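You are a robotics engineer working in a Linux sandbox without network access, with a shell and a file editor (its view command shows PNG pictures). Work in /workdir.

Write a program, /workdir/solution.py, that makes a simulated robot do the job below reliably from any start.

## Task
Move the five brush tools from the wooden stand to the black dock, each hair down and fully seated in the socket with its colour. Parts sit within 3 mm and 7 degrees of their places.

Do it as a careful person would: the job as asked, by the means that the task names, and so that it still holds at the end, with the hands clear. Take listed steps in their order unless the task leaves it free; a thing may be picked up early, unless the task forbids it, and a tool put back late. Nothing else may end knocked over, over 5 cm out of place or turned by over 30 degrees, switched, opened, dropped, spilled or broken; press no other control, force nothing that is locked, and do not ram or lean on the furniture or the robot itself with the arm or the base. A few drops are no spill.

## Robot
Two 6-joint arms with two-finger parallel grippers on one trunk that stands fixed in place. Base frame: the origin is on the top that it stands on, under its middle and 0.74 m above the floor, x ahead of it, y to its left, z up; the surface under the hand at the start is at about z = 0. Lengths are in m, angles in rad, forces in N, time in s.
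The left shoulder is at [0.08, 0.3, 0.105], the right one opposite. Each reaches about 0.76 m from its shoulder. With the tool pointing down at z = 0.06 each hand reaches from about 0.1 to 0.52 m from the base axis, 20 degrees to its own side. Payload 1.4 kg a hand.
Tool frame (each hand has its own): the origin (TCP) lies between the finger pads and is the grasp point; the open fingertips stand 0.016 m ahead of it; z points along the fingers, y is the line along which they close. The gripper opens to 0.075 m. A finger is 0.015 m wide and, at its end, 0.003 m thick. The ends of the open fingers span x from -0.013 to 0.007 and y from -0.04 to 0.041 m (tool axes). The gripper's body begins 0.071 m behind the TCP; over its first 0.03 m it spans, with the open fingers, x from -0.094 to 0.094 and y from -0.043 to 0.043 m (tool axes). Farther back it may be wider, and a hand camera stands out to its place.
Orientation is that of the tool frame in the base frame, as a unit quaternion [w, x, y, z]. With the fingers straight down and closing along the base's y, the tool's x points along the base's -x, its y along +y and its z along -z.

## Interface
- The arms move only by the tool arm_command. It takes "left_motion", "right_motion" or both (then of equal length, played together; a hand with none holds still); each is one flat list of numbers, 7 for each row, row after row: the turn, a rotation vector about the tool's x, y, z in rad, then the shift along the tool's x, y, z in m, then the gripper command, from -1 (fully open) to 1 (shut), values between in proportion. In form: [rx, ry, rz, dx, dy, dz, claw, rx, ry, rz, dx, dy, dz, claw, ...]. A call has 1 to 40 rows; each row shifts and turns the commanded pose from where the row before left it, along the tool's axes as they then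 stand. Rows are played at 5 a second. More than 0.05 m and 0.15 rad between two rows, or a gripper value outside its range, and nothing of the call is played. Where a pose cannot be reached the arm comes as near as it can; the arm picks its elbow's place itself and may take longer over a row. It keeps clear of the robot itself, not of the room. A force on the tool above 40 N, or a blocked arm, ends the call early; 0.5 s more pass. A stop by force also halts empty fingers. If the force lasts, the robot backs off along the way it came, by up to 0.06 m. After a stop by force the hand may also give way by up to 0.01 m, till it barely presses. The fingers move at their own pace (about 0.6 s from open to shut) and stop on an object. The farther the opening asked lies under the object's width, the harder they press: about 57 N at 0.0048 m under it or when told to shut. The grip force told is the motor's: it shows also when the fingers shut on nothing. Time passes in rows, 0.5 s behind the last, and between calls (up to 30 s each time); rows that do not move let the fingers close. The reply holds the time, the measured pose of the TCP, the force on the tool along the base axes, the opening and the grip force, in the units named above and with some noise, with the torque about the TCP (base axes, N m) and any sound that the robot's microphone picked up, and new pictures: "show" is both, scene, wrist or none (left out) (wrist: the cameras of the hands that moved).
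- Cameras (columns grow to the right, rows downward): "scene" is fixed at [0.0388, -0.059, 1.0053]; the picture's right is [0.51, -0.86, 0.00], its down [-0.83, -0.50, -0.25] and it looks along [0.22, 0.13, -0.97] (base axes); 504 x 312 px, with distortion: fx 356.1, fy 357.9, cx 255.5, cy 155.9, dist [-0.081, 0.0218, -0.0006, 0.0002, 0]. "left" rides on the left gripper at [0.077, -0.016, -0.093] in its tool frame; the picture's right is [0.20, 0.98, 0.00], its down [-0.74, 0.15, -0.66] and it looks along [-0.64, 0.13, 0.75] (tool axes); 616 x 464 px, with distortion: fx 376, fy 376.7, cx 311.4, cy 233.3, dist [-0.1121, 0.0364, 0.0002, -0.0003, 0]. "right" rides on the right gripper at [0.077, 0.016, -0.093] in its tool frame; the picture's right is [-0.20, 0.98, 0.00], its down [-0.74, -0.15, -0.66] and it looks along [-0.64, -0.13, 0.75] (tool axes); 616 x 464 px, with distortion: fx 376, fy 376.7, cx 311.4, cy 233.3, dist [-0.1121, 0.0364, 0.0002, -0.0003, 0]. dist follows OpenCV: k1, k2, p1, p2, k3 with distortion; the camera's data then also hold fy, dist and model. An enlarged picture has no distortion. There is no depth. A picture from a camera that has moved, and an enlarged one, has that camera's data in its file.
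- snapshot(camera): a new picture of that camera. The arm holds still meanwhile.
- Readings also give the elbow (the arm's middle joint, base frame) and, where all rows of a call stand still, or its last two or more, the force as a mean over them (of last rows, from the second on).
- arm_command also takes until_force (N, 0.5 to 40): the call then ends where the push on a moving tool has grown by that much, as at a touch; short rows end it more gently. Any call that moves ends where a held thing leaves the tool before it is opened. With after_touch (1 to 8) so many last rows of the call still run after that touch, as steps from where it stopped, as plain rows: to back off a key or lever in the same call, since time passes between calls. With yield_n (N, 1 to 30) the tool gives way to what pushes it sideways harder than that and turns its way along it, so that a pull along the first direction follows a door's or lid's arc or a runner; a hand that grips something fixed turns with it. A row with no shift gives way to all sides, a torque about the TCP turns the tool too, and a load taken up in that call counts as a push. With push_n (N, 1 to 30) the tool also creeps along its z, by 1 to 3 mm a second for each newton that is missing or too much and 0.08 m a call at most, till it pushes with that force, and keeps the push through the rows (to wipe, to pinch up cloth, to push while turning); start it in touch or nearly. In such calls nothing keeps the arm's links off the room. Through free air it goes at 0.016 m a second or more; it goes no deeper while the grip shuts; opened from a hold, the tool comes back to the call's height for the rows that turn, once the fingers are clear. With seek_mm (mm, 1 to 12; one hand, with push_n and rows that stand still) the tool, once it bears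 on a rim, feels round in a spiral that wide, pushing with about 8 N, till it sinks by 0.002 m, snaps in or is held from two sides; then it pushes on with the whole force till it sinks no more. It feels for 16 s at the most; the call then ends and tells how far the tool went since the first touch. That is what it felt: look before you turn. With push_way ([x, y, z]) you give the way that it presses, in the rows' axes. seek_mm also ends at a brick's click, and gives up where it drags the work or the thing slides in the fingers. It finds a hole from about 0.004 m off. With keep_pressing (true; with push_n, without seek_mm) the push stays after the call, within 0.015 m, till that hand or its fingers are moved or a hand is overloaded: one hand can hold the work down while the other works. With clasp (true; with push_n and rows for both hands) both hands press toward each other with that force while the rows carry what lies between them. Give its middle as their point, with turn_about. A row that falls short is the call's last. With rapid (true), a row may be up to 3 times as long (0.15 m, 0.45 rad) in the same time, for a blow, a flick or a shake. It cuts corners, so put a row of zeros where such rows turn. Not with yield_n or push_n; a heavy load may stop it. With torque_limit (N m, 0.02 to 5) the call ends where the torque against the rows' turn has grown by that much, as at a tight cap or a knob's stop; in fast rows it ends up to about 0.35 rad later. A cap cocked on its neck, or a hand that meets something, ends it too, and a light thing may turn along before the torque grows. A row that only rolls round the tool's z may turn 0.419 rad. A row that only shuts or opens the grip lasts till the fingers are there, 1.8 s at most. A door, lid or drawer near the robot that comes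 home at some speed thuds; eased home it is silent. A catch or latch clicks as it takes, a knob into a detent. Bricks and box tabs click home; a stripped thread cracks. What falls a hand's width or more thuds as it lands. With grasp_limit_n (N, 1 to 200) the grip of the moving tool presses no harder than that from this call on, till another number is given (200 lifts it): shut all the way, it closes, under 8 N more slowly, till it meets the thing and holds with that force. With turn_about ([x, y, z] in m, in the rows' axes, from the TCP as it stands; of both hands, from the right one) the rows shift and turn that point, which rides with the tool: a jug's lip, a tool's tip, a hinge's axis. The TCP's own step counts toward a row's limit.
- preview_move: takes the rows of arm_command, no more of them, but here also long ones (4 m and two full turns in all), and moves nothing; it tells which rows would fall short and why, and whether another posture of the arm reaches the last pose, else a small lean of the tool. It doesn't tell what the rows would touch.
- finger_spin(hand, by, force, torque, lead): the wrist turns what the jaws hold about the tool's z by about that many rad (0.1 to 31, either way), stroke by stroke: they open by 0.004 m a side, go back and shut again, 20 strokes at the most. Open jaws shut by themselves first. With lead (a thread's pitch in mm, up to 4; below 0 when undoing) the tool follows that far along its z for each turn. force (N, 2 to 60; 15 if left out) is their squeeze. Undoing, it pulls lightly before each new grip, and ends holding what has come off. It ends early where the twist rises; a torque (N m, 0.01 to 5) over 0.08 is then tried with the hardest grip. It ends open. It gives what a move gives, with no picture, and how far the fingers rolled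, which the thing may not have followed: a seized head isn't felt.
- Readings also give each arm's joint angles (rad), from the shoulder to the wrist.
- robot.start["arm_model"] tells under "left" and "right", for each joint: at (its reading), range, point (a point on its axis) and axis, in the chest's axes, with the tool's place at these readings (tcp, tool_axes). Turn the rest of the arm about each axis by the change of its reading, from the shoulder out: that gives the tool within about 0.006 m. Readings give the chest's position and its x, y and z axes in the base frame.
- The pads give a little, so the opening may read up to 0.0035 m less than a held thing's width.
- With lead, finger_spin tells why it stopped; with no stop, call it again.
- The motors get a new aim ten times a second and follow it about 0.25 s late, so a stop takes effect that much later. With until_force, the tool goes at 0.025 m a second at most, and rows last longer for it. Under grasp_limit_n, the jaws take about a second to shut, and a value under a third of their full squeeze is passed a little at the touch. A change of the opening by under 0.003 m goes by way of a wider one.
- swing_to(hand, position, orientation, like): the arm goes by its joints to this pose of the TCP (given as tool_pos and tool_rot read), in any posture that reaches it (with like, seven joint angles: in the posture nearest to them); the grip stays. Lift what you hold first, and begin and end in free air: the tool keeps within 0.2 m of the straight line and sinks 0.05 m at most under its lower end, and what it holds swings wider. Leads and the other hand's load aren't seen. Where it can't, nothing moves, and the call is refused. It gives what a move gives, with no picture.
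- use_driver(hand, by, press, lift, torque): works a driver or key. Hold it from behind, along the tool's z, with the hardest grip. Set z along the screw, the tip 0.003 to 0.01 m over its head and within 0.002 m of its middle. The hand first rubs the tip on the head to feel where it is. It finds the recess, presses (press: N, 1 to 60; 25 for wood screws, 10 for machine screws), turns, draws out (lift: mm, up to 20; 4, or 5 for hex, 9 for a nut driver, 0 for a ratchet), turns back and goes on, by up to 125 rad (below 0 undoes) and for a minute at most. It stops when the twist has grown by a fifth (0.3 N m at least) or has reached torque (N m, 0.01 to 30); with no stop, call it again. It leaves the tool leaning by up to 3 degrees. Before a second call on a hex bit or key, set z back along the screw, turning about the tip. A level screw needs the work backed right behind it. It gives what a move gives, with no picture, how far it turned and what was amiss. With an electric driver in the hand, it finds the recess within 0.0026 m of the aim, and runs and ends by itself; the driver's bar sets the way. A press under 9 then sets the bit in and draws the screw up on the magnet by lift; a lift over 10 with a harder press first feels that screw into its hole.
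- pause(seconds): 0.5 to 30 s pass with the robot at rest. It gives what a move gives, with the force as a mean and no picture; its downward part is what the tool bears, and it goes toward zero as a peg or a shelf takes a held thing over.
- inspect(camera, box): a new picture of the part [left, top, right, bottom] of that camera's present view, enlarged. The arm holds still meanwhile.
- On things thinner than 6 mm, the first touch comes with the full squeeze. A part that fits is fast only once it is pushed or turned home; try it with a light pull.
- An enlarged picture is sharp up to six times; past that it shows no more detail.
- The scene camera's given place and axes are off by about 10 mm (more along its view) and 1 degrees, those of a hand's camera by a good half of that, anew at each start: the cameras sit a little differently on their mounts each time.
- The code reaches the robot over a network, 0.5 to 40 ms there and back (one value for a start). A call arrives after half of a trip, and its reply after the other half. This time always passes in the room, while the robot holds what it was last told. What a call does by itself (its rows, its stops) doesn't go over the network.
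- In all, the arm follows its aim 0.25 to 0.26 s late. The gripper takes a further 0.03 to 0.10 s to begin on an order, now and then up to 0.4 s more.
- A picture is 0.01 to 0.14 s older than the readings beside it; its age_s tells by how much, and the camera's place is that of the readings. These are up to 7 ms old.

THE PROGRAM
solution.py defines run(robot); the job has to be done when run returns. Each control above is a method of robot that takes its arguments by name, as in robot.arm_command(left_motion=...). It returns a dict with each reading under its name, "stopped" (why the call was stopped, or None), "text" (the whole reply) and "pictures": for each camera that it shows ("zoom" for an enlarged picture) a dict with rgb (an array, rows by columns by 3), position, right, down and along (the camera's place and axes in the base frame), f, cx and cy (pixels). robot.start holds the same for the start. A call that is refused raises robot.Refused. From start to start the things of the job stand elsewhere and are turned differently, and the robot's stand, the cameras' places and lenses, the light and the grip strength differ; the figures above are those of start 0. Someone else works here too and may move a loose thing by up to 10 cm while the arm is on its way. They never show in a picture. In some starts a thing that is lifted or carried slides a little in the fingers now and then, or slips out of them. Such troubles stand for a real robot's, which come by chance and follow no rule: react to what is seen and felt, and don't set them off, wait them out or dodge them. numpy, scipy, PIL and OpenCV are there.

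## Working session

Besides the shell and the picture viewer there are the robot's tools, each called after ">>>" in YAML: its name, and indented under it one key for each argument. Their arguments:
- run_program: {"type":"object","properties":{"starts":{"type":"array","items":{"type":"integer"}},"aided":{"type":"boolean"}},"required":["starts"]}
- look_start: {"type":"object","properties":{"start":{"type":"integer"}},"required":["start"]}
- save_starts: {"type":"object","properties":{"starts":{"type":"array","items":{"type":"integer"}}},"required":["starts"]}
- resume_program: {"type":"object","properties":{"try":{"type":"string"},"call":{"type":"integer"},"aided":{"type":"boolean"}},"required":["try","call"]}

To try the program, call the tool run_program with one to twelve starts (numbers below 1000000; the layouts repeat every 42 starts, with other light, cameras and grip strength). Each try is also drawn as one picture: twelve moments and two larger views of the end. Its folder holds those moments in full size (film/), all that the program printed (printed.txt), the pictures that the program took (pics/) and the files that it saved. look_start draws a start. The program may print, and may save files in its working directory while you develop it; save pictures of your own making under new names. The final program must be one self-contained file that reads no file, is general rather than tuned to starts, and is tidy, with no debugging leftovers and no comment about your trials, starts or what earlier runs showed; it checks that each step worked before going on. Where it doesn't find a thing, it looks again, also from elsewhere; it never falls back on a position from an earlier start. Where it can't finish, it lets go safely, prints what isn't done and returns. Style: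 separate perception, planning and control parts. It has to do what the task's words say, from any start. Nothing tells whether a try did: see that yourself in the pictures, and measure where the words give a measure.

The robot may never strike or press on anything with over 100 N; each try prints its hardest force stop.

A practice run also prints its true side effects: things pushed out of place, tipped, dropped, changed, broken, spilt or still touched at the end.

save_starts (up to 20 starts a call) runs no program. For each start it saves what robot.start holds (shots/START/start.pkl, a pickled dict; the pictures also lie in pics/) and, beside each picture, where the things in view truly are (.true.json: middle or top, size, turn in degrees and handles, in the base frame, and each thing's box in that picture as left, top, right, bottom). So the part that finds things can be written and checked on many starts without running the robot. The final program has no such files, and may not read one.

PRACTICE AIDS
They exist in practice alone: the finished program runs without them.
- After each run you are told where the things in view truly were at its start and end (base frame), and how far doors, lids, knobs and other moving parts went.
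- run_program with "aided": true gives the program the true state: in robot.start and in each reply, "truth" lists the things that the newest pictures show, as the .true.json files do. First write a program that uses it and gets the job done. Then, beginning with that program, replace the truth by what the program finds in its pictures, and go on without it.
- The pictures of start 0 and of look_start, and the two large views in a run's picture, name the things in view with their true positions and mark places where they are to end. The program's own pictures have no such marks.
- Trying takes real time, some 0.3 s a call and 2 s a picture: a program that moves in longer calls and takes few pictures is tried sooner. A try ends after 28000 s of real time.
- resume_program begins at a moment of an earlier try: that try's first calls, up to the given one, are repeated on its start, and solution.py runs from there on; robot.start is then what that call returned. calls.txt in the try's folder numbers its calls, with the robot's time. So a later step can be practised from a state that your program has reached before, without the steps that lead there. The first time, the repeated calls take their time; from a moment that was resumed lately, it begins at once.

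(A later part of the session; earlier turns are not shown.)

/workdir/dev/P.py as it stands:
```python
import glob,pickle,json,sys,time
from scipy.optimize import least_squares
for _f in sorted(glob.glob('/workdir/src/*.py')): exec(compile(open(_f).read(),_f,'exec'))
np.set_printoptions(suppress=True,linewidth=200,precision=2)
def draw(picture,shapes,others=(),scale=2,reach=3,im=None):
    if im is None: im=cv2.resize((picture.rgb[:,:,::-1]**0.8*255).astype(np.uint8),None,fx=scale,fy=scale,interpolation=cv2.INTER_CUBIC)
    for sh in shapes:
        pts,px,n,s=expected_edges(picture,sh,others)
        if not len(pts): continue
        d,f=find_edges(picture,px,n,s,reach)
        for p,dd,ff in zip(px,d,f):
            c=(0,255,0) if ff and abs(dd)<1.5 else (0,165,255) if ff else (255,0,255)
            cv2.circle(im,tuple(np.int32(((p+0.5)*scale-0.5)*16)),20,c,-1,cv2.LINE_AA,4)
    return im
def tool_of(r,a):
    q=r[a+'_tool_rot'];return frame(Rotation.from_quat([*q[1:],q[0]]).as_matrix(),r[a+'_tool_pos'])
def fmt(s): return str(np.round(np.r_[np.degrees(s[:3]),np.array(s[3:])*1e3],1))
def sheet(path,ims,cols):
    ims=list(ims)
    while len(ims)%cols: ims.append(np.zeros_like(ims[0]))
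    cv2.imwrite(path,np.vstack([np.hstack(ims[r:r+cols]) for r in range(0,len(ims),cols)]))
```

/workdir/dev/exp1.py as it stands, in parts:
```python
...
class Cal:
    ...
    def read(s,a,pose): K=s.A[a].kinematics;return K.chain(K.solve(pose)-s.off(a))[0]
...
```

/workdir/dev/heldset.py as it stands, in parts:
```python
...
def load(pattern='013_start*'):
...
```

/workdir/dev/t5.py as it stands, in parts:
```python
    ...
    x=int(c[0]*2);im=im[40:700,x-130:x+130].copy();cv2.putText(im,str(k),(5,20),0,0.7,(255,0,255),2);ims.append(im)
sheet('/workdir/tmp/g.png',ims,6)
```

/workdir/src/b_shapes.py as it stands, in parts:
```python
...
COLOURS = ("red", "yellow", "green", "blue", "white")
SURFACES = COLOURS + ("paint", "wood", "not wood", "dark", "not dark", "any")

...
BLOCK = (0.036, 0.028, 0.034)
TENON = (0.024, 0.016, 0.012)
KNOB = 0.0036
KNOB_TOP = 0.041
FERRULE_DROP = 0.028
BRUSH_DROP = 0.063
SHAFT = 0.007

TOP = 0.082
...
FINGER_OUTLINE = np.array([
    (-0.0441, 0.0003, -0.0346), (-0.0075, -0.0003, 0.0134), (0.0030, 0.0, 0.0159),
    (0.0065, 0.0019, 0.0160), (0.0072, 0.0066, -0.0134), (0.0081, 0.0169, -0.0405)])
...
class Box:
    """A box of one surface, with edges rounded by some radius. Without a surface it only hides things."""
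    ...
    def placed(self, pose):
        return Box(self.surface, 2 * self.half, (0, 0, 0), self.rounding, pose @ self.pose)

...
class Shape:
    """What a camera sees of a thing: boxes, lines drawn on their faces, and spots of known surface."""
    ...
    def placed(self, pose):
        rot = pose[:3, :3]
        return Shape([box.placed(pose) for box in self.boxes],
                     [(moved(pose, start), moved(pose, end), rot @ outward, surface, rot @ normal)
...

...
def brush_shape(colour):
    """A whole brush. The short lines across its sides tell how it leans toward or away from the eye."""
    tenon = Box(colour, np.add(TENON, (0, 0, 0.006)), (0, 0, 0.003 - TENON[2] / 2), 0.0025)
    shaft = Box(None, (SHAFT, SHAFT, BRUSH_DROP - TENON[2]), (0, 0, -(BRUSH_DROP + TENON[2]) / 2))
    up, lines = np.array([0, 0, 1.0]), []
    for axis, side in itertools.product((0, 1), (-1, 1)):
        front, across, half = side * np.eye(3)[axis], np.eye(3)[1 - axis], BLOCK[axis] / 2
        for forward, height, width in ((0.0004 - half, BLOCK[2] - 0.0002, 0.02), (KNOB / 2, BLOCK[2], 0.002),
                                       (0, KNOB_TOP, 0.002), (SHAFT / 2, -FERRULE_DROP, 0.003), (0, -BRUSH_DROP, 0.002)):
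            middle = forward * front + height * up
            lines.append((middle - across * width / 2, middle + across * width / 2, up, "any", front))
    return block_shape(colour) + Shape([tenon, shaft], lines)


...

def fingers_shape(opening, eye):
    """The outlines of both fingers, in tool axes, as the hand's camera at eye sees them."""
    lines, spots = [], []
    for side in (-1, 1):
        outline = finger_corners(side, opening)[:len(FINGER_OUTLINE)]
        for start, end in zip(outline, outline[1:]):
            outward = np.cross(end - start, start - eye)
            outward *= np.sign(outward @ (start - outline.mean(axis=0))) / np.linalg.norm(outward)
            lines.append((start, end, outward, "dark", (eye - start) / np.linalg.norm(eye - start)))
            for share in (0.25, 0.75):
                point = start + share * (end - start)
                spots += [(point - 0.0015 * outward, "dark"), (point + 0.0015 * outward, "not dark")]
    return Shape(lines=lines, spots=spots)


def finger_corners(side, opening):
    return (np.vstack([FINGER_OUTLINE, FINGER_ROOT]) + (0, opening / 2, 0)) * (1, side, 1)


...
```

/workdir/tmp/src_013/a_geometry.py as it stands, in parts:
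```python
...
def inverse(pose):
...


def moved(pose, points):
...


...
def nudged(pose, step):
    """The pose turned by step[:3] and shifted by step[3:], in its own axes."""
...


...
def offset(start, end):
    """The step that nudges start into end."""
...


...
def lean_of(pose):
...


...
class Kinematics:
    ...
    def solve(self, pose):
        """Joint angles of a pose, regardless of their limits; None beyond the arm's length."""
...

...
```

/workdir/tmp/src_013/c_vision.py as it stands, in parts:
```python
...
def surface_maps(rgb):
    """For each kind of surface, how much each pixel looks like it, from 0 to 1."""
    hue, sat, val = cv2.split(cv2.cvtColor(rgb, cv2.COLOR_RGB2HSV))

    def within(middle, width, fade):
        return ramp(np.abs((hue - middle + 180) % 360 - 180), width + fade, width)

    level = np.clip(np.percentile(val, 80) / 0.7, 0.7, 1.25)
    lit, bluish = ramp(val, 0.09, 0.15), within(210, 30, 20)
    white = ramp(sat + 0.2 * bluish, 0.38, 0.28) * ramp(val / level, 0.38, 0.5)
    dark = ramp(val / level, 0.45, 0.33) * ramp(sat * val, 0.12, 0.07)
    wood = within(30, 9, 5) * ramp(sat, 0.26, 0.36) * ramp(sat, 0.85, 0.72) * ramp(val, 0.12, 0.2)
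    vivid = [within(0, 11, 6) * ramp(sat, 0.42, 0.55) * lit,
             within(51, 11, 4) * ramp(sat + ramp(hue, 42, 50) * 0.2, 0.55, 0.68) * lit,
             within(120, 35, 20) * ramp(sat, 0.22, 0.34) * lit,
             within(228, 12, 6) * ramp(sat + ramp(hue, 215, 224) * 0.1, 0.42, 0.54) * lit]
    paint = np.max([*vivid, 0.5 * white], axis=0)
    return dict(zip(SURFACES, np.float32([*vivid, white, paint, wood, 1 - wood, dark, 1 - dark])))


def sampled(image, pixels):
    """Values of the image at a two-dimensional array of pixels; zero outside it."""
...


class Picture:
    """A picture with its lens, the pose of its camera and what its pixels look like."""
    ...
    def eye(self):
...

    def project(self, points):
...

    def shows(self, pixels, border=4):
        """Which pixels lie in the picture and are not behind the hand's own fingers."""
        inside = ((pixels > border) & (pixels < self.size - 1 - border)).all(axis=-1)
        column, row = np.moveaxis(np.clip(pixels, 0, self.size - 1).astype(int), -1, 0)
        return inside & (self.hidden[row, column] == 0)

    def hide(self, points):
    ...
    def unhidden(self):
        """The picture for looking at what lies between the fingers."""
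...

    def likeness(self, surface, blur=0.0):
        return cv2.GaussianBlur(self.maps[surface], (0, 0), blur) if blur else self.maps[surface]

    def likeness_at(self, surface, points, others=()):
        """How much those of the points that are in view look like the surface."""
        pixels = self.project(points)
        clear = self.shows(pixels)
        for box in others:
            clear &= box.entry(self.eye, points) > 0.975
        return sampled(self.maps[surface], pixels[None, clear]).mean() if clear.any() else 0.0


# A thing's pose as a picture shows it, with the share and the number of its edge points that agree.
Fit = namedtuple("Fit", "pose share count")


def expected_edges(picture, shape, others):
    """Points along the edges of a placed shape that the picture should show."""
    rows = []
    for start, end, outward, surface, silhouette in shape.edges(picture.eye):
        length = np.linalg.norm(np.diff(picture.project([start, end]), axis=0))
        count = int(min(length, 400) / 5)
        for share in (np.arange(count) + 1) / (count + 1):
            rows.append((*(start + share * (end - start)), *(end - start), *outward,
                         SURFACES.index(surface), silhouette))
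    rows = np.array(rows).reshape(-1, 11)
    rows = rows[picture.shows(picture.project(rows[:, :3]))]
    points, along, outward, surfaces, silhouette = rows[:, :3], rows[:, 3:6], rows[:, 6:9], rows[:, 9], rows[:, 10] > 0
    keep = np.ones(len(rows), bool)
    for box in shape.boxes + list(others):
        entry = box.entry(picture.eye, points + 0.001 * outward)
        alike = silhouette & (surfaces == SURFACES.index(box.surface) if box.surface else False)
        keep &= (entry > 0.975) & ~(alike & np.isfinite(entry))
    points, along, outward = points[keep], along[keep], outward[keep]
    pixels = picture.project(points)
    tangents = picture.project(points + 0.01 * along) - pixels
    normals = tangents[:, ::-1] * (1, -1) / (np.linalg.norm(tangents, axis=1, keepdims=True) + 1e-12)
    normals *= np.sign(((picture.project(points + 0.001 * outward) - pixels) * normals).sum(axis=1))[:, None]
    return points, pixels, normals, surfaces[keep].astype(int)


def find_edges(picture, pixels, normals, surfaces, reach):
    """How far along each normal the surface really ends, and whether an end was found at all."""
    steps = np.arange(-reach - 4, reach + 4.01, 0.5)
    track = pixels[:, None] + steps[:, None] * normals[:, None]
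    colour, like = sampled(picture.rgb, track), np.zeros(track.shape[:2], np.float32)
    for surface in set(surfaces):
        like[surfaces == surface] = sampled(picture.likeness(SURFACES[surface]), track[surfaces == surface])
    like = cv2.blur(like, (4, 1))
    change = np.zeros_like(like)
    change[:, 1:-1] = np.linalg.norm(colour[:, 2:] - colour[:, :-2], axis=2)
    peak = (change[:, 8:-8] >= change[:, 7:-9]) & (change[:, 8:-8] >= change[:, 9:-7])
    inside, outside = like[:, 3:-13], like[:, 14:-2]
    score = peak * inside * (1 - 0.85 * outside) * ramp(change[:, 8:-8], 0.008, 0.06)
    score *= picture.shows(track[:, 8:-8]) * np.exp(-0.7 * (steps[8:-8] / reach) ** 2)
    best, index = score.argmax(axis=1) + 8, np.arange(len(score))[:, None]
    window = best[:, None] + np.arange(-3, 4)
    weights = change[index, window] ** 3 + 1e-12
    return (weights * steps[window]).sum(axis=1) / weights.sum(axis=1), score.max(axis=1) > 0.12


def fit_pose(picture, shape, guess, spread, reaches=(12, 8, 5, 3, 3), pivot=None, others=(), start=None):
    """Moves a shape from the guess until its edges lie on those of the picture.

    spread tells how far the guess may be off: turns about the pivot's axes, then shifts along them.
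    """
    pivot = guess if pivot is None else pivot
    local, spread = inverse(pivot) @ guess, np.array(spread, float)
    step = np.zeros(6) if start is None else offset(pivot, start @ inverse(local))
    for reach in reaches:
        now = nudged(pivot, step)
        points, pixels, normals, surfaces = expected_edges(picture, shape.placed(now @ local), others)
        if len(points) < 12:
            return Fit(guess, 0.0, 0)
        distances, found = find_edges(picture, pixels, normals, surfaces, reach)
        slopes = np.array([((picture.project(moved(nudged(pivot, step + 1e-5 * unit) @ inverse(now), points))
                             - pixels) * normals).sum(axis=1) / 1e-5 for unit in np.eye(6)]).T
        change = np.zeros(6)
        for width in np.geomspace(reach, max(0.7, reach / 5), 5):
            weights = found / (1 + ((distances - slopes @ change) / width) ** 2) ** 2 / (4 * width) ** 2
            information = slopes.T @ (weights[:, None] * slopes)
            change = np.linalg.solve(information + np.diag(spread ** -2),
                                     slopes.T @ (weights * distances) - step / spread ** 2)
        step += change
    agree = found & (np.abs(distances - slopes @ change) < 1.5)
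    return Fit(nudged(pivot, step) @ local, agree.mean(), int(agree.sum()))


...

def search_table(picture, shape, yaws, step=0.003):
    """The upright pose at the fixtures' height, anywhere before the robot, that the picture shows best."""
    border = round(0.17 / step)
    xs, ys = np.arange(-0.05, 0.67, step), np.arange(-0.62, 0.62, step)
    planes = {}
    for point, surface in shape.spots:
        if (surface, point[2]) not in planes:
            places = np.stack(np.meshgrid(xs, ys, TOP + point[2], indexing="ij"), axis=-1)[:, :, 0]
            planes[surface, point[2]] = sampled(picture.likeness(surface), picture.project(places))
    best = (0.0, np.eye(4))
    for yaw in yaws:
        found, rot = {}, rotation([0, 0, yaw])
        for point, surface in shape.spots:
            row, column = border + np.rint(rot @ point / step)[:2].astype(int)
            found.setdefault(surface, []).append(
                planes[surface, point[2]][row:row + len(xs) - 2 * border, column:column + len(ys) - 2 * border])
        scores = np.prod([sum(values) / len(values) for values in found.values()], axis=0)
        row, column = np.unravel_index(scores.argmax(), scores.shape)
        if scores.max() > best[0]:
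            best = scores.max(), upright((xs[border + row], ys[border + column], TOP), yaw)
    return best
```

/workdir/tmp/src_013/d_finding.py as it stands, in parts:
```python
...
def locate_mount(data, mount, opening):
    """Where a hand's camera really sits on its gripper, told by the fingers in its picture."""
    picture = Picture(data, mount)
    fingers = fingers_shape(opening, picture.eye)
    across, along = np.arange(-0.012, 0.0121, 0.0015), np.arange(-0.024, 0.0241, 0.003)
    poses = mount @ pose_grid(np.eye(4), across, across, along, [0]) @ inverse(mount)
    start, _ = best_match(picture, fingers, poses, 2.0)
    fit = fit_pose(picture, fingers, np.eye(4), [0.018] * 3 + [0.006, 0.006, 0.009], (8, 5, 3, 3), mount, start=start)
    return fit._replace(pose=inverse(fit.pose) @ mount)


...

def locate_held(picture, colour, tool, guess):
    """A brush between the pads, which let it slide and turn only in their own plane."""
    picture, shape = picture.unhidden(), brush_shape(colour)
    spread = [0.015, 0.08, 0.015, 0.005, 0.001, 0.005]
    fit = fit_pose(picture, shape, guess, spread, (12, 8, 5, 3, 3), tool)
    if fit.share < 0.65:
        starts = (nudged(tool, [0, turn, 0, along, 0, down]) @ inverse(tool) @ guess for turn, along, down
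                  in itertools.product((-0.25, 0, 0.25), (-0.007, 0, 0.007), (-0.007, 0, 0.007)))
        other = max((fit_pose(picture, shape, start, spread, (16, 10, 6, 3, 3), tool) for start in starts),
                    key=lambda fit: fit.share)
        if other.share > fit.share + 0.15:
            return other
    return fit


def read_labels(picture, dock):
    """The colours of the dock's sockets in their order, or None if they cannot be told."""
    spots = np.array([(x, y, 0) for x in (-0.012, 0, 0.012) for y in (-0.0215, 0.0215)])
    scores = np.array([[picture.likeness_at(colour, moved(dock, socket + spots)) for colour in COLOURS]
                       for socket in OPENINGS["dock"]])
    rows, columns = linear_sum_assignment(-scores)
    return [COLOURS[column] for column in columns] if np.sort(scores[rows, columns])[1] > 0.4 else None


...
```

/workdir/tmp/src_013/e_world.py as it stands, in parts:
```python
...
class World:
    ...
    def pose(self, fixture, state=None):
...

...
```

```bash
cd /workdir; python3 - <<'E'
p='src/b_shapes.py';s=open(p).read()
s=s.replace('FERRULE_DROP = 0.028','FERRULE_DROP = 0.0254').replace('BRUSH_DROP = 0.063\n','BRUSH_DROP = 0.0635\n').replace('KNOB_TOP = 0.041\n','KNOB_TOP = 0.0414\n')
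s=s.replace('''((0.0004 - half, BLOCK[2] - 0.0002, 0.02), (KNOB / 2, BLOCK[2], 0.002),
                                       (0, KNOB_TOP, 0.002), (SHAFT / 2, -FERRULE_DROP, 0.003), (0, -BRUSH_DROP, 0.002)):''','''((0.0004 - half, BLOCK[2], 0.02), (half, 0.0008, 0.02),
                                       (KNOB / 2, BLOCK[2], 0.002), (half - 0.0005, BLOCK[2] + 0.0003, 0.02),
                                       (0, KNOB_TOP, 0.002), (SHAFT / 2, -FERRULE_DROP, 0.003), (0, -BRUSH_DROP, 0.002)):''')
s=s.replace('''    shaft = Box(None, (SHAFT, SHAFT, BRUSH_DROP - TENON[2]), (0, 0, -(BRUSH_DROP + TENON[2]) / 2))''','''    shaft = Box(None, (SHAFT, SHAFT, BRUSH_DROP - TENON[2]), (0, 0, -(BRUSH_DROP + TENON[2]) / 2))''')
old=s[s.index('def fingers_shape'):s.index('def finger_corners')]
s=s.replace(old,'''def fingers_shape(opening, eye):
    """The outlines of both fingers, in tool axes, as the hand's camera at eye sees them."""
    lines = []
    for side in (-1, 1):
        outline = finger_corners(side, opening)[:len(FINGER_OUTLINE)]
        for start, end in zip(outline, outline[1:]):
            outward = np.cross(end - start, start - eye)
            outward *= np.sign(outward @ (start - outline.mean(axis=0))) / np.linalg.norm(outward)
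            lines.append((start, end, outward, "dark", (eye - start) / np.linalg.norm(eye - start)))
    return Shape(lines=lines)


''')
s=s.replace('"dark", "not dark", "any")','"dark", "any")')
open(p,'w').write(s)

p='src/c_vision.py';s=open(p).read()
s=s.replace("dark, 1 - dark])))","dark, np.full_like(val, 0.5)])))")
old=s[s.index('    def likeness(self'):s.index('    def likeness_at')]
s=s.replace(old,'''    def endings(self, surface, blur):
        """For each pixel, a vector of up to unit length along which the surface ends there."""
        if surface == "any":
            change = np.linalg.norm(np.gradient(self.rgb, axis=0), axis=2)
            slopes = np.dstack([0 * change, change / (cv2.dilate(change, np.ones((9, 1))) + 0.02) / 3])
        else:
            slopes = -np.dstack(np.gradient(self.maps[surface])[::-1])
        slopes[self.hidden > 0] = 0
        return cv2.GaussianBlur(slopes, (0, 0), blur) * math.sqrt(2 * math.pi * (1 + blur ** 2))

''')
old=s[s.index('# A thing\'s pose as a picture'):s.index('def find_edges')]
s=s.replace(old,'''# A thing's pose as a picture shows it, with the share and the number of its edge points that agree.
Fit = namedtuple("Fit", "pose share count")
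# Points along edges: in space, in the picture, the way out of the surface there, and what each counts.
Edges = namedtuple("Edges", "points pixels normals surfaces weights")


def expected_edges(picture, shape, others, border=None):
    """Those edges of a placed shape that the picture should show, or with border, nearly show."""
    rows = []
    for start, end, outward, surface, silhouette in shape.edges(picture.eye):
        length = np.linalg.norm(np.diff(picture.project([start, end]), axis=0))
        count = int(np.clip(length / 5, 2, 60))
        weight = 1.0 if surface == "any" else min(1.0, length / 30) * max(1.0, length / 100)
        rows += [(*(start + share * (end - start)), *(end - start), *outward, SURFACES.index(surface), silhouette,
                  weight / count) for share in (np.arange(count) + 1) / (count + 1)]
    rows = np.array(rows).reshape(-1, 12)
    pixels = picture.project(rows[:, :3])
    rows = rows[picture.shows(pixels) if border is None else picture.frames(pixels, -border)]
    points, outward, surfaces, silhouette = rows[:, :3], rows[:, 6:9], rows[:, 9], rows[:, 10] > 0
    keep = np.ones(len(rows), bool)
    for box in shape.boxes:
        entry = box.entry(picture.eye, points + 0.001 * outward)
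        alike = silhouette & (surfaces == SURFACES.index(box.surface) if box.surface else False)
        keep &= (entry > 0.975) & ~(alike & np.isfinite(entry)) | (surfaces == SURFACES.index("any"))
    for box in others:
        entry = box.entry(picture.eye, points + 0.001 * outward)
        alike = silhouette & (surfaces == SURFACES.index(box.surface) if box.surface else False)
        keep &= (entry > 0.975) & ~(alike & np.isfinite(entry))
    points, along, outward = points[keep], rows[keep, 3:6], outward[keep]
    pixels = picture.project(points)
    tangents = picture.project(points + 0.01 * along) - pixels
    normals = tangents[:, ::-1] * (1, -1) / (np.linalg.norm(tangents, axis=1, keepdims=True) + 1e-12)
    normals *= np.sign(((picture.project(points + 0.001 * outward) - pixels) * normals).sum(axis=1))[:, None]
    return Edges(points, pixels, normals, surfaces[keep].astype(int), rows[keep, 11])


''')
s=s.replace('''def find_edges(picture, pixels, normals, surfaces, reach):
    """How far along each normal the surface really ends, and whether an end was found at all."""
''','''def find_edges(picture, edges, reach):
    """How far along each normal the surface really ends, and whether an end was found at all."""
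    _, pixels, normals, surfaces, _ = edges
''')
s=s.replace("picture.likeness(SURFACES[surface])","picture.maps[SURFACES[surface]]")
s=s.replace('''    def shows(self, pixels, border=4):
        """Which pixels lie in the picture and are not behind the hand's own fingers."""
        inside = ((pixels > border) & (pixels < self.size - 1 - border)).all(axis=-1)
        column, row = np.moveaxis(np.clip(pixels, 0, self.size - 1).astype(int), -1, 0)
        return inside & (self.hidden[row, column] == 0)
''','''    def frames(self, pixels, border):
        return ((pixels > border) & (pixels < self.size - 1 - border)).all(axis=-1)

    def shows(self, pixels):
        """Which pixels lie in the picture and are not behind the hand's own fingers."""
        column, row = np.moveaxis(np.clip(pixels, 0, self.size - 1).astype(int), -1, 0)
        return self.frames(pixels, 4) & (self.hidden[row, column] == 0)
''')
old=s[s.index('def fit_pose'):s.index('def search_table')]
s=s.replace(old,'''def fit_pose(picture, shape, guess, spread, reaches, pivot=None, others=(), start=None):
    """Moves a shape from the guess, or from start, until its edges lie on those of the picture.

    spread tells how far the guess may be off: turns about the pivot's axes, then shifts along them.
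    """
    pivot = guess if pivot is None else pivot
    local, spread = inverse(pivot) @ guess, np.array(spread, float)
    step = np.zeros(6) if start is None else offset(pivot, start @ inverse(local))
    for reach in reaches:
        now = nudged(pivot, step)
        edges = expected_edges(picture, shape.placed(now @ local), others)
        if len(edges.points) < 12:
            return Fit(guess, 0.0, 0)
        distances, found = find_edges(picture, edges, reach)
        trials = [moved(nudged(pivot, step + 1e-5 * unit) @ inverse(now), edges.points) for unit in np.eye(6)]
        slopes = ((picture.project(np.array(trials)) - edges.pixels) * edges.normals).sum(axis=2).T / 1e-5
        change = np.zeros(6)
        for width in np.geomspace(reach, max(0.7, reach / 5), 5):
            weights = found * edges.weights / (1 + ((distances - slopes @ change) / width) ** 2) ** 2 / width ** 2
            change = np.linalg.solve(slopes.T @ (weights[:, None] * slopes) + np.diag(spread ** -2),
                                     slopes.T @ (weights * distances) - step / spread ** 2)
        step += change
    agree = found & (np.abs(distances - slopes @ change) < 1.5)
    return Fit(nudged(pivot, step) @ local, np.average(agree, weights=edges.weights), int(agree.sum()))


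def search_pose(picture, shape, guess, spread, blur, pivot=None, others=()):
    """Like fit_pose, for a guess that may be far off: narrows a swarm of poses down and fits the best ones."""
    pivot = guess if pivot is None else pivot
    edges = expected_edges(picture, shape.placed(guess), others, border=8 * blur)
    if len(edges.points) < 12:
        return Fit(guess, 0.0, 0)
    thinning = 1 + len(edges.points) // 250
    points, _, normals, surfaces, weights = (column[::thinning] for column in edges)
    points, pulls = moved(inverse(pivot), points), normals * weights[:, None] * thinning
    random = np.random.default_rng(0)
    swarm = random.normal(size=(6000, 6))
    for share in (1.0, 0.5, 0.25):
        steps = swarm * spread
        places = points @ Rotation.from_rotvec(steps[:, :3]).as_matrix().transpose(0, 2, 1) + steps[:, None, 3:]
        pixels = picture.project(moved(pivot, places))
        scores = -0.05 * (swarm ** 2).sum(axis=1)
        for surface in set(surfaces):
            own = surfaces == surface
            scores += (sampled(picture.endings(SURFACES[surface], blur * share), pixels[:, own]) * pulls[own]).sum(axis=(1, 2))
        best = swarm[np.argsort(-scores)[:20]]
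        swarm = np.repeat(best, 100, axis=0) + random.normal(size=(2000, 6)) * 0.25 * share
    starts = [nudged(pivot, step * spread) @ inverse(pivot) @ guess for step in best[[0, 1, 4]]]
    return max((fit_pose(picture, shape, guess, spread, (blur, blur / 2 + 2, 4, 3, 3), pivot, others, start)
                for start in starts), key=lambda fit: fit.share)


''')
s=s.replace("sampled(picture.likeness(surface), picture.project(places))","sampled(picture.maps[surface], picture.project(places))")
open(p,'w').write(s)

p='src/d_finding.py';s=open(p).read()
old=s[s.index('    picture = Picture(data, mount)'):s.index('    return fit._replace(pose=inverse')]
s=s.replace(old,'''    picture = Picture(data, mount)
    fit = search_pose(picture, fingers_shape(opening, picture.eye), np.eye(4), [0.015] * 3 + [0.005, 0.005, 0.009], 8, mount)
''')
old=s[s.index('def locate_held'):s.index('def read_labels')]
s=s.replace(old,'''def locate_held(picture, colour, tool, guess, others):
    """A brush between the pads, which let it slide and turn only in their own plane."""
    picture, shape = picture.unhidden(), brush_shape(colour)
    spread = [0.012, 0.08, 0.012, 0.004, 0.001, 0.004]
    fit = fit_pose(picture, shape, guess, spread, (8, 5, 3, 3), tool, others)
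    if fit.share < 0.8:
        other = search_pose(picture, shape, guess, spread, 6, tool, others)
        if other.share > fit.share + 0.03:
            return other
    return fit


''')
open(p,'w').write(s)
p='dev/P.py';s=open(p).read()
s=s.replace('''        pts,px,n,s=expected_edges(picture,sh,others)
        if not len(pts): continue
        d,f=find_edges(picture,px,n,s,reach)''','''        e=expected_edges(picture,sh,others);px=e.pixels
        if not len(px): continue
        d,f=find_edges(picture,e,reach)''')
open(p,'w').write(s)
E
cat > dev/t7.py <<'E'
from P import *
from multiprocessing import Pool
S=pickle.load(open('/workdir/tmp/held.pkl','rb'))
def one(k):
    s=S[k];rng=np.random.default_rng(k);p=Picture(s['data'],s['mount']);G=s['G'];T=s['tool']
    b=T@G;others=[Box(None,(.06,.06,.012),(b[0,3],b[1,3],TOP-.006)).placed(inverse(T))] if b[2,3]<0.13 else []
    t0=time.time();f0=locate_held(p,s['c'],np.eye(4),G,others);out=[]
    for _ in range(3):
        g=nudged(np.eye(4),np.r_[0,rng.uniform(-.17,.17),0,rng.uniform(-.005,.005),0,rng.uniform(-.005,.005)])@G
        f=locate_held(p,s['c'],np.eye(4),g,others);e=offset(np.eye(4),f.pose@inverse(f0.pose));out.append([np.degrees(e[1]),1e3*np.linalg.norm(moved(f.pose,[0,0,-.012])-moved(f0.pose,[0,0,-.012])),f.share])
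    e=offset(np.eye(4),f0.pose@inverse(G))
    return k,f0.share,np.r_[np.degrees(e[:3]),e[3:]*1e3],np.array(out),np.degrees(lean_of(T@f0.pose)),(time.time()-t0)/4
if __name__=='__main__':
    R=Pool(4).map(one,range(len(S)))
    for k,sh,e,o,lean,t in R:
        if abs(e[1])>2 or sh<.65 or abs(o[:,0]).max()>2 or o[:,1].max()>1.5: print(k,S[k]['c'][0],'%.2f'%sh,e,'lean %.1f'%lean,S[k]['tilt'],o.ravel())
    print('share',np.percentile([r[1] for r in R],[0,10,50,90]),'e',np.median([abs(r[2]) for r in R],0),np.median([r[2] for r in R],0),'t',np.mean([r[5] for r in R]))
    print('tilt err',np.percentile([abs(r[4]-S[r[0]]['tilt']) for r in R if S[r[0]]['tilt'] is not None],[50,90,100]))
E
nproc; cd dev; OMP_NUM_THREADS=1 python3 t7.py
```

```text
2
1 w 0.68 [ 0.09  0.09 -0.03  0.96  0.61 -0.55] lean 0.4 0 [1.46 1.19 0.6  2.22 0.67 0.67 1.09 0.66 0.74]
2 w 0.47 [ 0.15  0.42 -0.07 -0.4   0.64  1.  ] lean 0.5 0 [-1.89  1.56  0.47 -6.28  2.58  0.39 -6.1   2.52  0.45]
4 y 0.78 [-0.09  0.14  0.01 -0.89 -0.66  0.42] lean 0.5 0 [ 6.21  2.18  0.53 -5.97  2.72  0.51  2.55  1.39  0.62]
6 g 0.46 [ 0.11  0.79 -0.07  0.67 -0.35 -0.77] lean 0.6 1 [ 0.16  0.06  0.49 -0.41  0.61  0.44  0.75  0.2   0.47]
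8 b 0.66 [ 0.07 -0.07  0.05  1.44 -0.15 -0.44] lean 0.2 1 [-0.11  0.33  0.66  5.94  2.06  0.59 -0.04  0.17  0.66]
10 w 0.70 [-0.11 -0.05  0.03 -1.01  0.04  0.79] lean 0.9 0 [ 8.01  3.22  0.5  -2.86  1.09  0.56  0.13  0.37  0.67]
12 r 0.71 [ 0.08  0.38  0.07  0.46  0.32 -0.18] lean 0.3 0 [-2.07  1.1   0.52 -0.79  0.2   0.67  0.76  0.76  0.69]
13 y 0.57 [-0.25  0.42  0.12  0.12  0.47  0.45] lean 3.5 3 [ 3.48  2.29  0.54 -1.35  3.11  0.65  3.1   1.59  0.55]
15 y 0.57 [ 0.11 -0.8   0.07  0.09  0.04  0.74] lean 0.4 1 [ 2.36  3.46  0.53 -6.55  2.7   0.4   3.13  2.62  0.57]
16 r 0.64 [ 0.12  0.11 -0.02 -0.23  0.34 -0.09] lean 1.4 1 [-0.16  0.69  0.57 -0.46  1.09  0.53  2.2   1.4   0.51]
17 r 0.63 [ 0.14  0.24 -0.12 -0.21  0.38 -0.01] lean 0.3 0 [ 1.15  0.29  0.67 -0.33  0.32  0.64  0.    0.06  0.64]
19 b 0.66 [-0.06  0.81  0.25  0.61  0.86 -0.08] lean 1.0 1 [-0.36  0.46  0.66 -6.34  4.94  0.47  4.82  1.62  0.6 ]
21 g 0.69 [-0.    0.22 -0.02  0.59  0.33  0.18] lean 0.8 1 [ 2.92  0.71  0.73 -3.32  1.98  0.47 -0.42  3.1   0.67]
22 w 0.69 [-0.26  0.32  0.18  0.27  0.11  0.47] lean 0.5 0 [-0.16  0.37  0.68  2.32  0.93  0.67  0.88  2.13  0.56]
23 w 0.60 [-0.05 -0.02  0.07  0.37 -0.07  0.17] lean 0.2 0 [ 0.04  0.6   0.61 -6.01  2.95  0.25 -0.67  2.    0.55]
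24 w 0.66 [ 0.08  0.45 -0.11 -0.37  0.01 -1.21] lean 0.6 0 [-0.    0.09  0.67  0.05  0.12  0.67  3.42  1.08  0.55]
25 w 0.70 [-0.05 -0.18 -0.1  -1.72  0.11 -0.1 ] lean 0.3 0 [-0.36  0.12  0.68 -0.04  0.12  0.68  9.06  8.61  0.4 ]
27 y 0.65 [-0.18 -0.14  0.03  0.71  1.01 -1.02] lean 0.3 1 [ 0.16  0.16  0.64 -1.1   0.12  0.61 -2.24  1.15  0.57]
31 g 0.77 [ 0.04  0.31  0.07 -1.25 -0.07 -1.18] lean 0.3 1 [ 4.26  0.92  0.59 -0.46  0.66  0.75 -1.8   2.33  0.76]
33 b 0.62 [-0.16  0.05  0.19  0.05  0.34 -1.22] lean 0.5 1 [-0.5   3.17  0.64 -0.08  0.4   0.63  0.33  0.67  0.63]
34 w 0.73 [ 0.01  0.5  -0.01  0.56 -0.21  0.55] lean 2.3 3 [-1.83  1.8   0.57  0.28  0.56  0.73  0.17  0.11  0.73]
35 w 0.65 [ 0.06  0.98 -0.08  0.61 -0.12  0.5 ] lean 0.2 0 [-0.34  1.7   0.65  4.22  1.86  0.56  0.11  0.44  0.59]
37 w 0.72 [-0.02  0.97  0.06 -0.8   0.08  1.03] lean 0.4 0 [-0.24  0.92  0.68  0.23  0.42  0.68  5.89  2.35  0.51]
38 w 0.62 [-0.02  1.31 -0.01 -1.11  0.2   1.36] lean 0.2 1 [-0.09  0.57  0.6   0.91 11.11  0.3   4.56  5.11  0.41]
40 r 0.77 [-0.04  0.32 -0.01 -0.59  0.04  0.21] lean 0.1 0 [ 0.33  0.2   0.78 -4.69  2.3   0.54  0.01  0.1   0.77]
41 y 0.66 [ 0.13  0.01 -0.16  0.34 -0.53 -0.04] lean 0.3 2 [ 3.27  1.69  0.59  0.09  0.24  0.66 -0.08  0.11  0.64]
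42 y 0.81 [ 0.13 -0.18 -0.13  0.34 -0.44 -0.06] lean 0.7 0 [ 0.33  0.65  0.86  0.8   1.67  0.73 -0.17  0.4   0.72]
44 r 0.79 [ 0.19  0.08 -0.02 -0.47 -0.47 -0.36] lean 0.6 1 [-0.09  0.04  0.79  2.83  1.44  0.77 -0.02  0.08  0.8 ]
47 g 0.66 [-0.3   0.75  0.   -0.26  0.03  0.34] lean 1.8 3 [ 1.2   1.45  0.64 -2.49  2.    0.57 -0.14  0.84  0.69]
51 w 0.64 [-0.19  0.73  0.11 -0.68 -0.37  0.11] lean 0.3 0 [ 7.35  4.87  0.32 -6.68  2.61  0.62  0.3   0.98  0.61]
52 b 0.69 [ 0.24 -2.16 -0.17  0.84  0.07  2.  ] lean 2.3 3 [ 0.01  0.04  0.69 -0.05  0.18  0.69  0.04  0.17  0.69]
53 b 0.71 [-0.08 -1.81 -0.04  0.9  -0.07  2.05] lean 0.4 2 [-5.37  2.51  0.56  8.05  2.65  0.34  2.25  0.48  0.55]
56 y 0.70 [-0.02  2.1   0.01  0.47  0.33  2.58] lean 2.8 1 [ 0.58  0.86  0.66 -0.02  0.2   0.68  0.33  0.53  0.68]
57 r 0.57 [ 0.03 -0.96  0.01  1.21  0.27  3.08] lean 4.2 6 [ 0.34  0.76  0.64 -1.61  0.77  0.67 -0.84  1.7   0.58]
58 r 0.77 [-0.12 -2.5   0.05  1.37  0.25  2.97] lean 0.9 1 [-0.53  0.91  0.65 -0.89  1.21  0.57 -0.09  0.36  0.77]
59 g 0.71 [-0.   -0.06  0.    0.52 -0.53  0.07] lean 0.1 1 [-0.14  0.32  0.67 -0.06  0.11  0.69 -6.61  2.81  0.45]
60 g 0.67 [-0.03 -0.11  0.05  0.62 -0.52 -0.04] lean 0.4 1 [-0.2   0.15  0.67  8.68  5.8   0.48  8.26  6.42  0.4 ]
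61 w 0.69 [-0.09  0.25 -0.09  0.86 -0.43 -1.03] lean 4.4 5 [-1.86  2.18  0.4   3.34  9.32  0.44  9.51 11.34  0.32]
62 w 0.55 [ 0.01  0.99  0.02  0.19 -0.52  0.14] lean 0.6 0 [ 0.22  0.14  0.53 -0.42  0.87  0.53  0.16  0.18  0.53]
63 b 0.83 [ 0.04 -5.42  0.04  1.42 -0.4   4.83] lean 5.5 6 [-0.15  0.38  0.81 -0.04  0.12  0.82 -0.01  0.05  0.82]
64 b 0.70 [ 0.   -5.23  0.06  1.4  -0.36  4.86] lean 4.4 5 [15.63 14.03  0.32  1.59  4.82  0.55 15.74 14.15  0.33]
66 y 0.78 [-0.23  0.52  0.1   0.35 -0.51  0.23] lean 0.7 1 [ 2.4   2.57  0.48  0.31  0.29  0.78 -1.45  0.32  0.68]
72 w 0.66 [-0.02  1.02  0.02 -0.65 -0.    0.77] lean 0.8 0 [ 2.82  8.06  0.4  -7.64  3.18  0.45  1.42  7.95  0.38]
73 b 0.59 [ 0.2   0.77 -0.06 -1.    0.05  0.13] lean 0.7 1 [0.09 0.12 0.61 0.46 0.99 0.58 3.63 1.9  0.54]
74 b 0.72 [ 0.14  1.38 -0.04 -0.78  0.09 -0.04] lean 0.8 1 [ 0.24  0.25  0.7   0.08  0.07  0.7  -7.01  5.09  0.49]
share [0.46 0.61 0.7  0.8 ] e [0.08 0.32 0.06 0.6  0.29 0.45] [0.   0.18 0.01 0.27 0.03 0.11] t 0.5658074855804444
tilt err [0.49 0.87 1.82]
```

```bash
cd /workdir/dev; cat > t8.py <<'E'
from P import *
S=pickle.load(open('/workdir/tmp/held.pkl','rb'))
ims=[]
for k in map(int,sys.argv[1:]):
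    s=S[k];p=Picture(s['data'],s['mount']);G=s['G'];T=s['tool']
    b=T@G;others=[Box(None,(.06,.06,.012),(b[0,3],b[1,3],TOP-.006)).placed(inverse(T))] if b[2,3]<0.13 else []
    f=locate_held(p,s['c'],np.eye(4),G,others)
    c=p.project(moved(G,[0,0,0]));im=draw(p,[brush_shape(s['c']).placed(f.pose)],others)
    x=int(c[0]*2);im=im[40:700,x-130:x+130].copy();cv2.putText(im,'%d %.2f'%(k,f.share),(5,20),0,0.7,(255,0,255),2);ims.append(im)
sheet('/workdir/tmp/g.png',ims,6)
E
python3 t8.py 2 6 15 61 38 57
```

```text
(no output)
```

View /workdir/tmp/g.png

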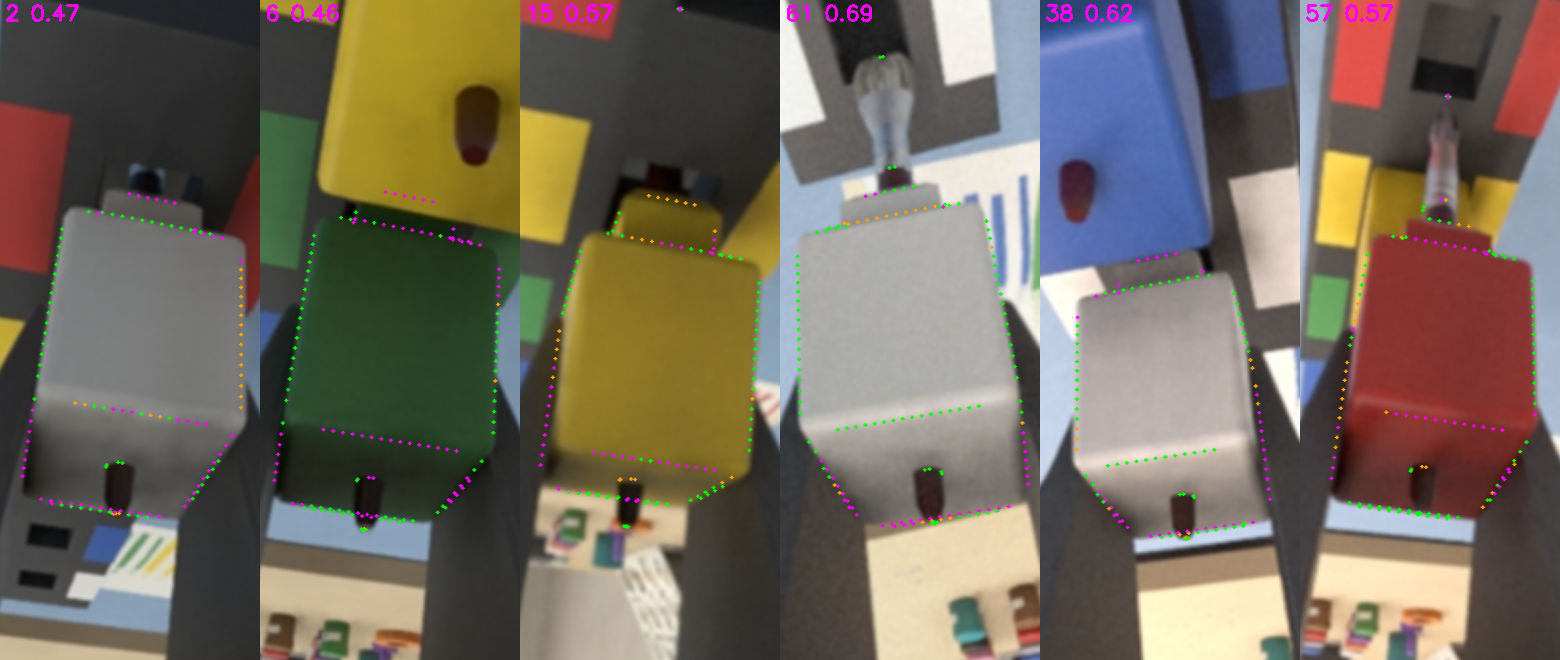

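```bash
cd /workdir; python3 - <<'E'
p='src/c_vision.py';s=open(p).read()
old=s[s.index('def search_pose'):s.index('def search_table')]
s=s.replace(old,'''def search_pose(picture, shape, guess, spread, blur, pivot=None, others=()):
    """Like fit_pose, for a guess that may be far off: narrows a swarm of poses down and fits the best ones."""
    pivot = guess if pivot is None else pivot
    local = inverse(pivot) @ guess
    edges = expected_edges(picture, shape.placed(guess), others, border=10 * blur)
    if len(edges.points) < 12:
        return Fit(guess, 0.0, 0)
    thinning = 1 + len(edges.points) // 250
    points, _, normals, surfaces, weights = (column[::thinning] for column in edges)
    points, pulls = moved(inverse(pivot), points), normals * weights[:, None] * thinning

    def scores(steps, width):
        places = points @ Rotation.from_rotvec(steps[:, :3]).as_matrix().transpose(0, 2, 1) + steps[:, None, 3:]
        pixels = picture.project(moved(pivot, places))
        return -0.05 * ((steps / spread) ** 2).sum(axis=1) + sum(
            np.einsum("nmi,mi->n", sampled(picture.endings(SURFACES[surface], width), pixels[:, surfaces == surface]),
                      pulls[surfaces == surface]) for surface in set(surfaces))

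    random = np.random.default_rng(0)
    swarm = random.normal(size=(6000, 6)) * spread
    for share, survivors in zip(SH, SV):
        best = swarm[np.argsort(-scores(swarm, blur * share))[:survivors]]
        swarm = np.repeat(best, 2400 // survivors, axis=0) + random.normal(size=(2400, 6)) * spread * PS * share
    starts = [guess] + [nudged(pivot, step) @ local for step in best[[0, 3]]]
    fits = [fit_pose(picture, shape, guess, spread, (blur + 2, blur / 2 + 2, 3, 3), pivot, others, start) for start in starts]
    return fits[scores(np.array([offset(pivot, fit.pose @ inverse(local)) for fit in fits]), blur / 4).argmax()]


SH, SV, PS = (1.0, 0.6, 0.35, 0.25), (200, 60, 20, 10), 0.2
''')
open(p,'w').write(s)
p='src/d_finding.py';s=open(p).read()
old=s[s.index('def locate_held'):s.index('def read_labels')]
s=s.replace(old,'''def locate_held(picture, colour, tool, guess, others):
    """A brush between the pads, which let it slide and turn only in their own plane."""
    spread = [0.008, 0.09, 0.008, 0.004, 0.0006, 0.004]
    return search_pose(picture.unhidden(), brush_shape(colour), guess, spread, HB, tool, others)


HB = 4
''')
open(p,'w').write(s)
p='dev/t7.py';s=open(p).read()
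s=s.replace("Pool(4)","Pool(2)").replace("or sh<.65 or abs(o[:,0]).max()>2 or o[:,1].max()>1.5","or abs(o[:,0]).max()>2.5 or o[:,1].max()>1.5")
open(p,'w').write(s)
E
cd dev; time OMP_NUM_THREADS=1 python3 t7.py
```

```text
1 w 0.67 [ 0.05  0.38  0.07  0.54  0.51 -0.03] lean 0.2 0 [-0.61  1.23  0.57 14.5   9.87  0.35  0.82  0.42  0.66]
2 w 0.45 [ 0.06  0.92  0.02 -0.31  0.55  0.84] lean 0.2 0 [-2.76  2.03  0.43 -7.11  2.99  0.39 -5.79  2.58  0.43]
4 y 0.74 [ 0.    0.43 -0.01 -1.18 -0.4   0.76] lean 0.8 0 [ 4.77  1.62  0.54 -0.95  0.46  0.7   1.95  1.11  0.62]
10 w 0.68 [-0.03 -0.06  0.01 -1.03  0.07  0.81] lean 0.9 0 [ 7.94  3.36  0.52 -1.9   0.86  0.6   0.03  0.3   0.64]
13 y 0.43 [ 0.02 -0.04 -0.07  0.58  0.02 -0.3 ] lean 3.6 3 [ 3.69  1.63  0.52 -1.82  2.75  0.52  2.81  1.93  0.54]
15 y 0.59 [ 0.05 -0.75  0.03  0.03  0.02  0.75] lean 0.4 1 [ 2.17  3.37  0.53 -1.44  1.53  0.56  3.42  2.95  0.56]
19 b 0.49 [-0.03  2.4   0.06 -1.29  0.31  1.66] lean 2.6 1 [-1.67  1.64  0.54 -3.15  2.69  0.6   0.03  0.02  0.49]
21 g 0.67 [-0.01  0.24  0.01  0.55  0.29  0.21] lean 0.8 1 [ 0.22  0.12  0.67 -1.38  1.85  0.68 -0.45  3.02  0.68]
22 w 0.68 [-0.13  0.31  0.09  0.35  0.06  0.37] lean 0.4 0 [-0.21  0.47  0.63  2.06  0.72  0.67  0.95  1.8   0.52]
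23 w 0.60 [-0.02  0.06  0.03  0.32 -0.06  0.27] lean 0.3 0 [-0.03  0.57  0.61 -0.5   0.6   0.67 -0.47  1.9   0.54]
24 w 0.66 [ 0.07  0.51 -0.08 -0.45  0.01 -1.12] lean 0.6 0 [0.03 0.06 0.68 0.03 0.04 0.69 2.8  1.33 0.55]
25 w 0.67 [-0.01 -0.21 -0.05 -1.69  0.1  -0.14] lean 0.3 0 [-0.33  0.11  0.65 -0.08  0.06  0.65  7.39  6.85  0.46]
29 y 0.62 [-0.09  2.86  0.08  0.33  0.69 -0.58] lean 2.8 1 [-4.74  1.2   0.49 -2.94  0.76  0.56 -3.    0.55  0.61]
31 g 0.78 [ 0.01  0.39  0.03 -1.25 -0.07 -1.2 ] lean 0.3 1 [ 3.55  0.78  0.6  -0.51  0.52  0.75 -1.81  2.26  0.75]
33 b 0.58 [-0.1  -0.1   0.07 -0.79  0.11 -0.48] lean 0.5 1 [-0.41  1.76  0.64  0.04  1.15  0.62  0.39  1.87  0.63]
35 w 0.65 [ 0.02  1.01 -0.03  0.59 -0.1   0.51] lean 0.2 0 [-0.37  1.7   0.65  0.29  0.68  0.59  0.09  0.43  0.59]
38 w 0.54 [-0.05 -3.4   0.04 -0.44  0.17  0.02] lean 4.6 1 [ 4.69  1.83  0.6   5.76 12.54  0.31 16.97 14.43  0.42]
42 y 0.73 [ 0.03 -0.3  -0.04  0.5  -0.37 -0.26] lean 0.8 0 [ 0.47  1.01  0.8   0.84  1.78  0.71 -0.14  0.31  0.73]
44 r 0.78 [ 0.12 -0.04 -0.04 -0.28 -0.33 -0.58] lean 0.5 1 [-0.06  0.07  0.77  2.62  1.13  0.74 -0.    0.07  0.78]
47 g 0.64 [-0.12  0.85 -0.01 -0.25  0.07  0.36] lean 1.6 3 [ 1.12  1.34  0.64 -2.58  1.78  0.47 -0.43  0.49  0.68]
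51 w 0.57 [-0.02 -5.02  0.02 -0.09 -0.03 -1.48] lean 5.5 0 [ 5.99  3.24  0.61 -0.96  0.45  0.62  6.03  3.45  0.61]
52 b 0.64 [ 0.12 -2.13 -0.06  0.81 -0.06  2.  ] lean 2.3 3 [0.03 0.13 0.69 0.01 0.34 0.69 0.01 0.13 0.69]
53 b 0.70 [-0.04 -1.85 -0.02  0.9  -0.07  2.05] lean 0.5 2 [-0.73  1.11  0.65  4.07  1.16  0.45  1.72  0.32  0.55]
56 y 0.66 [-0.1  -1.7   0.04  0.76  0.12  1.71] lean 1.0 1 [4.35 1.26 0.62 3.64 1.94 0.71 4.02 1.48 0.68]
57 r 0.53 [ 0.01 -1.01  0.03  1.3   0.18  2.98] lean 4.2 6 [ 0.26  0.55  0.57 -1.72  0.62  0.58 -0.8   1.63  0.58]
58 r 0.72 [-0.06 -2.54  0.04  1.38  0.22  2.92] lean 1.0 1 [-0.66  0.94  0.61 -0.75  1.13  0.56 -0.04  0.41  0.73]
60 g 0.67 [-0.02 -0.15  0.01  0.67 -0.47 -0.12] lean 0.4 1 [-0.17  0.13  0.66  3.28  2.73  0.53  2.6   3.18  0.51]
61 w 0.67 [-0.1   0.12  0.02  1.06 -0.39 -1.36] lean 4.4 5 [-0.06  0.12  0.65  0.9   2.24  0.55 -0.16  0.56  0.58]
63 b 0.82 [ 0.01 -5.48 -0.01  1.51 -0.34  4.72] lean 5.6 6 [-0.14  0.35  0.81 -0.01  0.07  0.81  0.    0.01  0.81]
64 b 0.69 [-0.02 -5.28  0.02  1.43 -0.27  4.81] lean 4.5 5 [13.72 14.91  0.2   0.01  0.87  0.63 16.68 14.62  0.24]
66 y 0.78 [-0.09  0.31  0.04  0.55 -0.3  -0.12] lean 0.5 1 [ 2.15  2.    0.52  0.35  0.26  0.74 -0.61  0.16  0.78]
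72 w 0.66 [ 0.    1.22 -0.   -0.64 -0.    0.8 ] lean 1.0 0 [ 2.54  8.12  0.39 -7.83  3.27  0.45  1.63  8.44  0.47]
73 b 0.55 [ 0.    0.78 -0.01 -0.95  0.07  0.09] lean 0.6 1 [0.09 0.09 0.58 0.39 0.69 0.62 1.72 1.92 0.54]
74 b 0.62 [ 0.03  1.35 -0.01 -0.81 -0.01 -0.03] lean 0.8 1 [ 0.23  0.16  0.7   0.07  0.03  0.62 -2.55  2.03  0.43]
share [0.43 0.56 0.69 0.78] e [0.04 0.36 0.02 0.59 0.17 0.48] [0.   0.06 0.   0.32 0.01 0.01] t 0.3184526213010152
tilt err [0.53 1.22 5.52]
real	0m52.927s
user	1m31.371s
sys	0m5.162s
```

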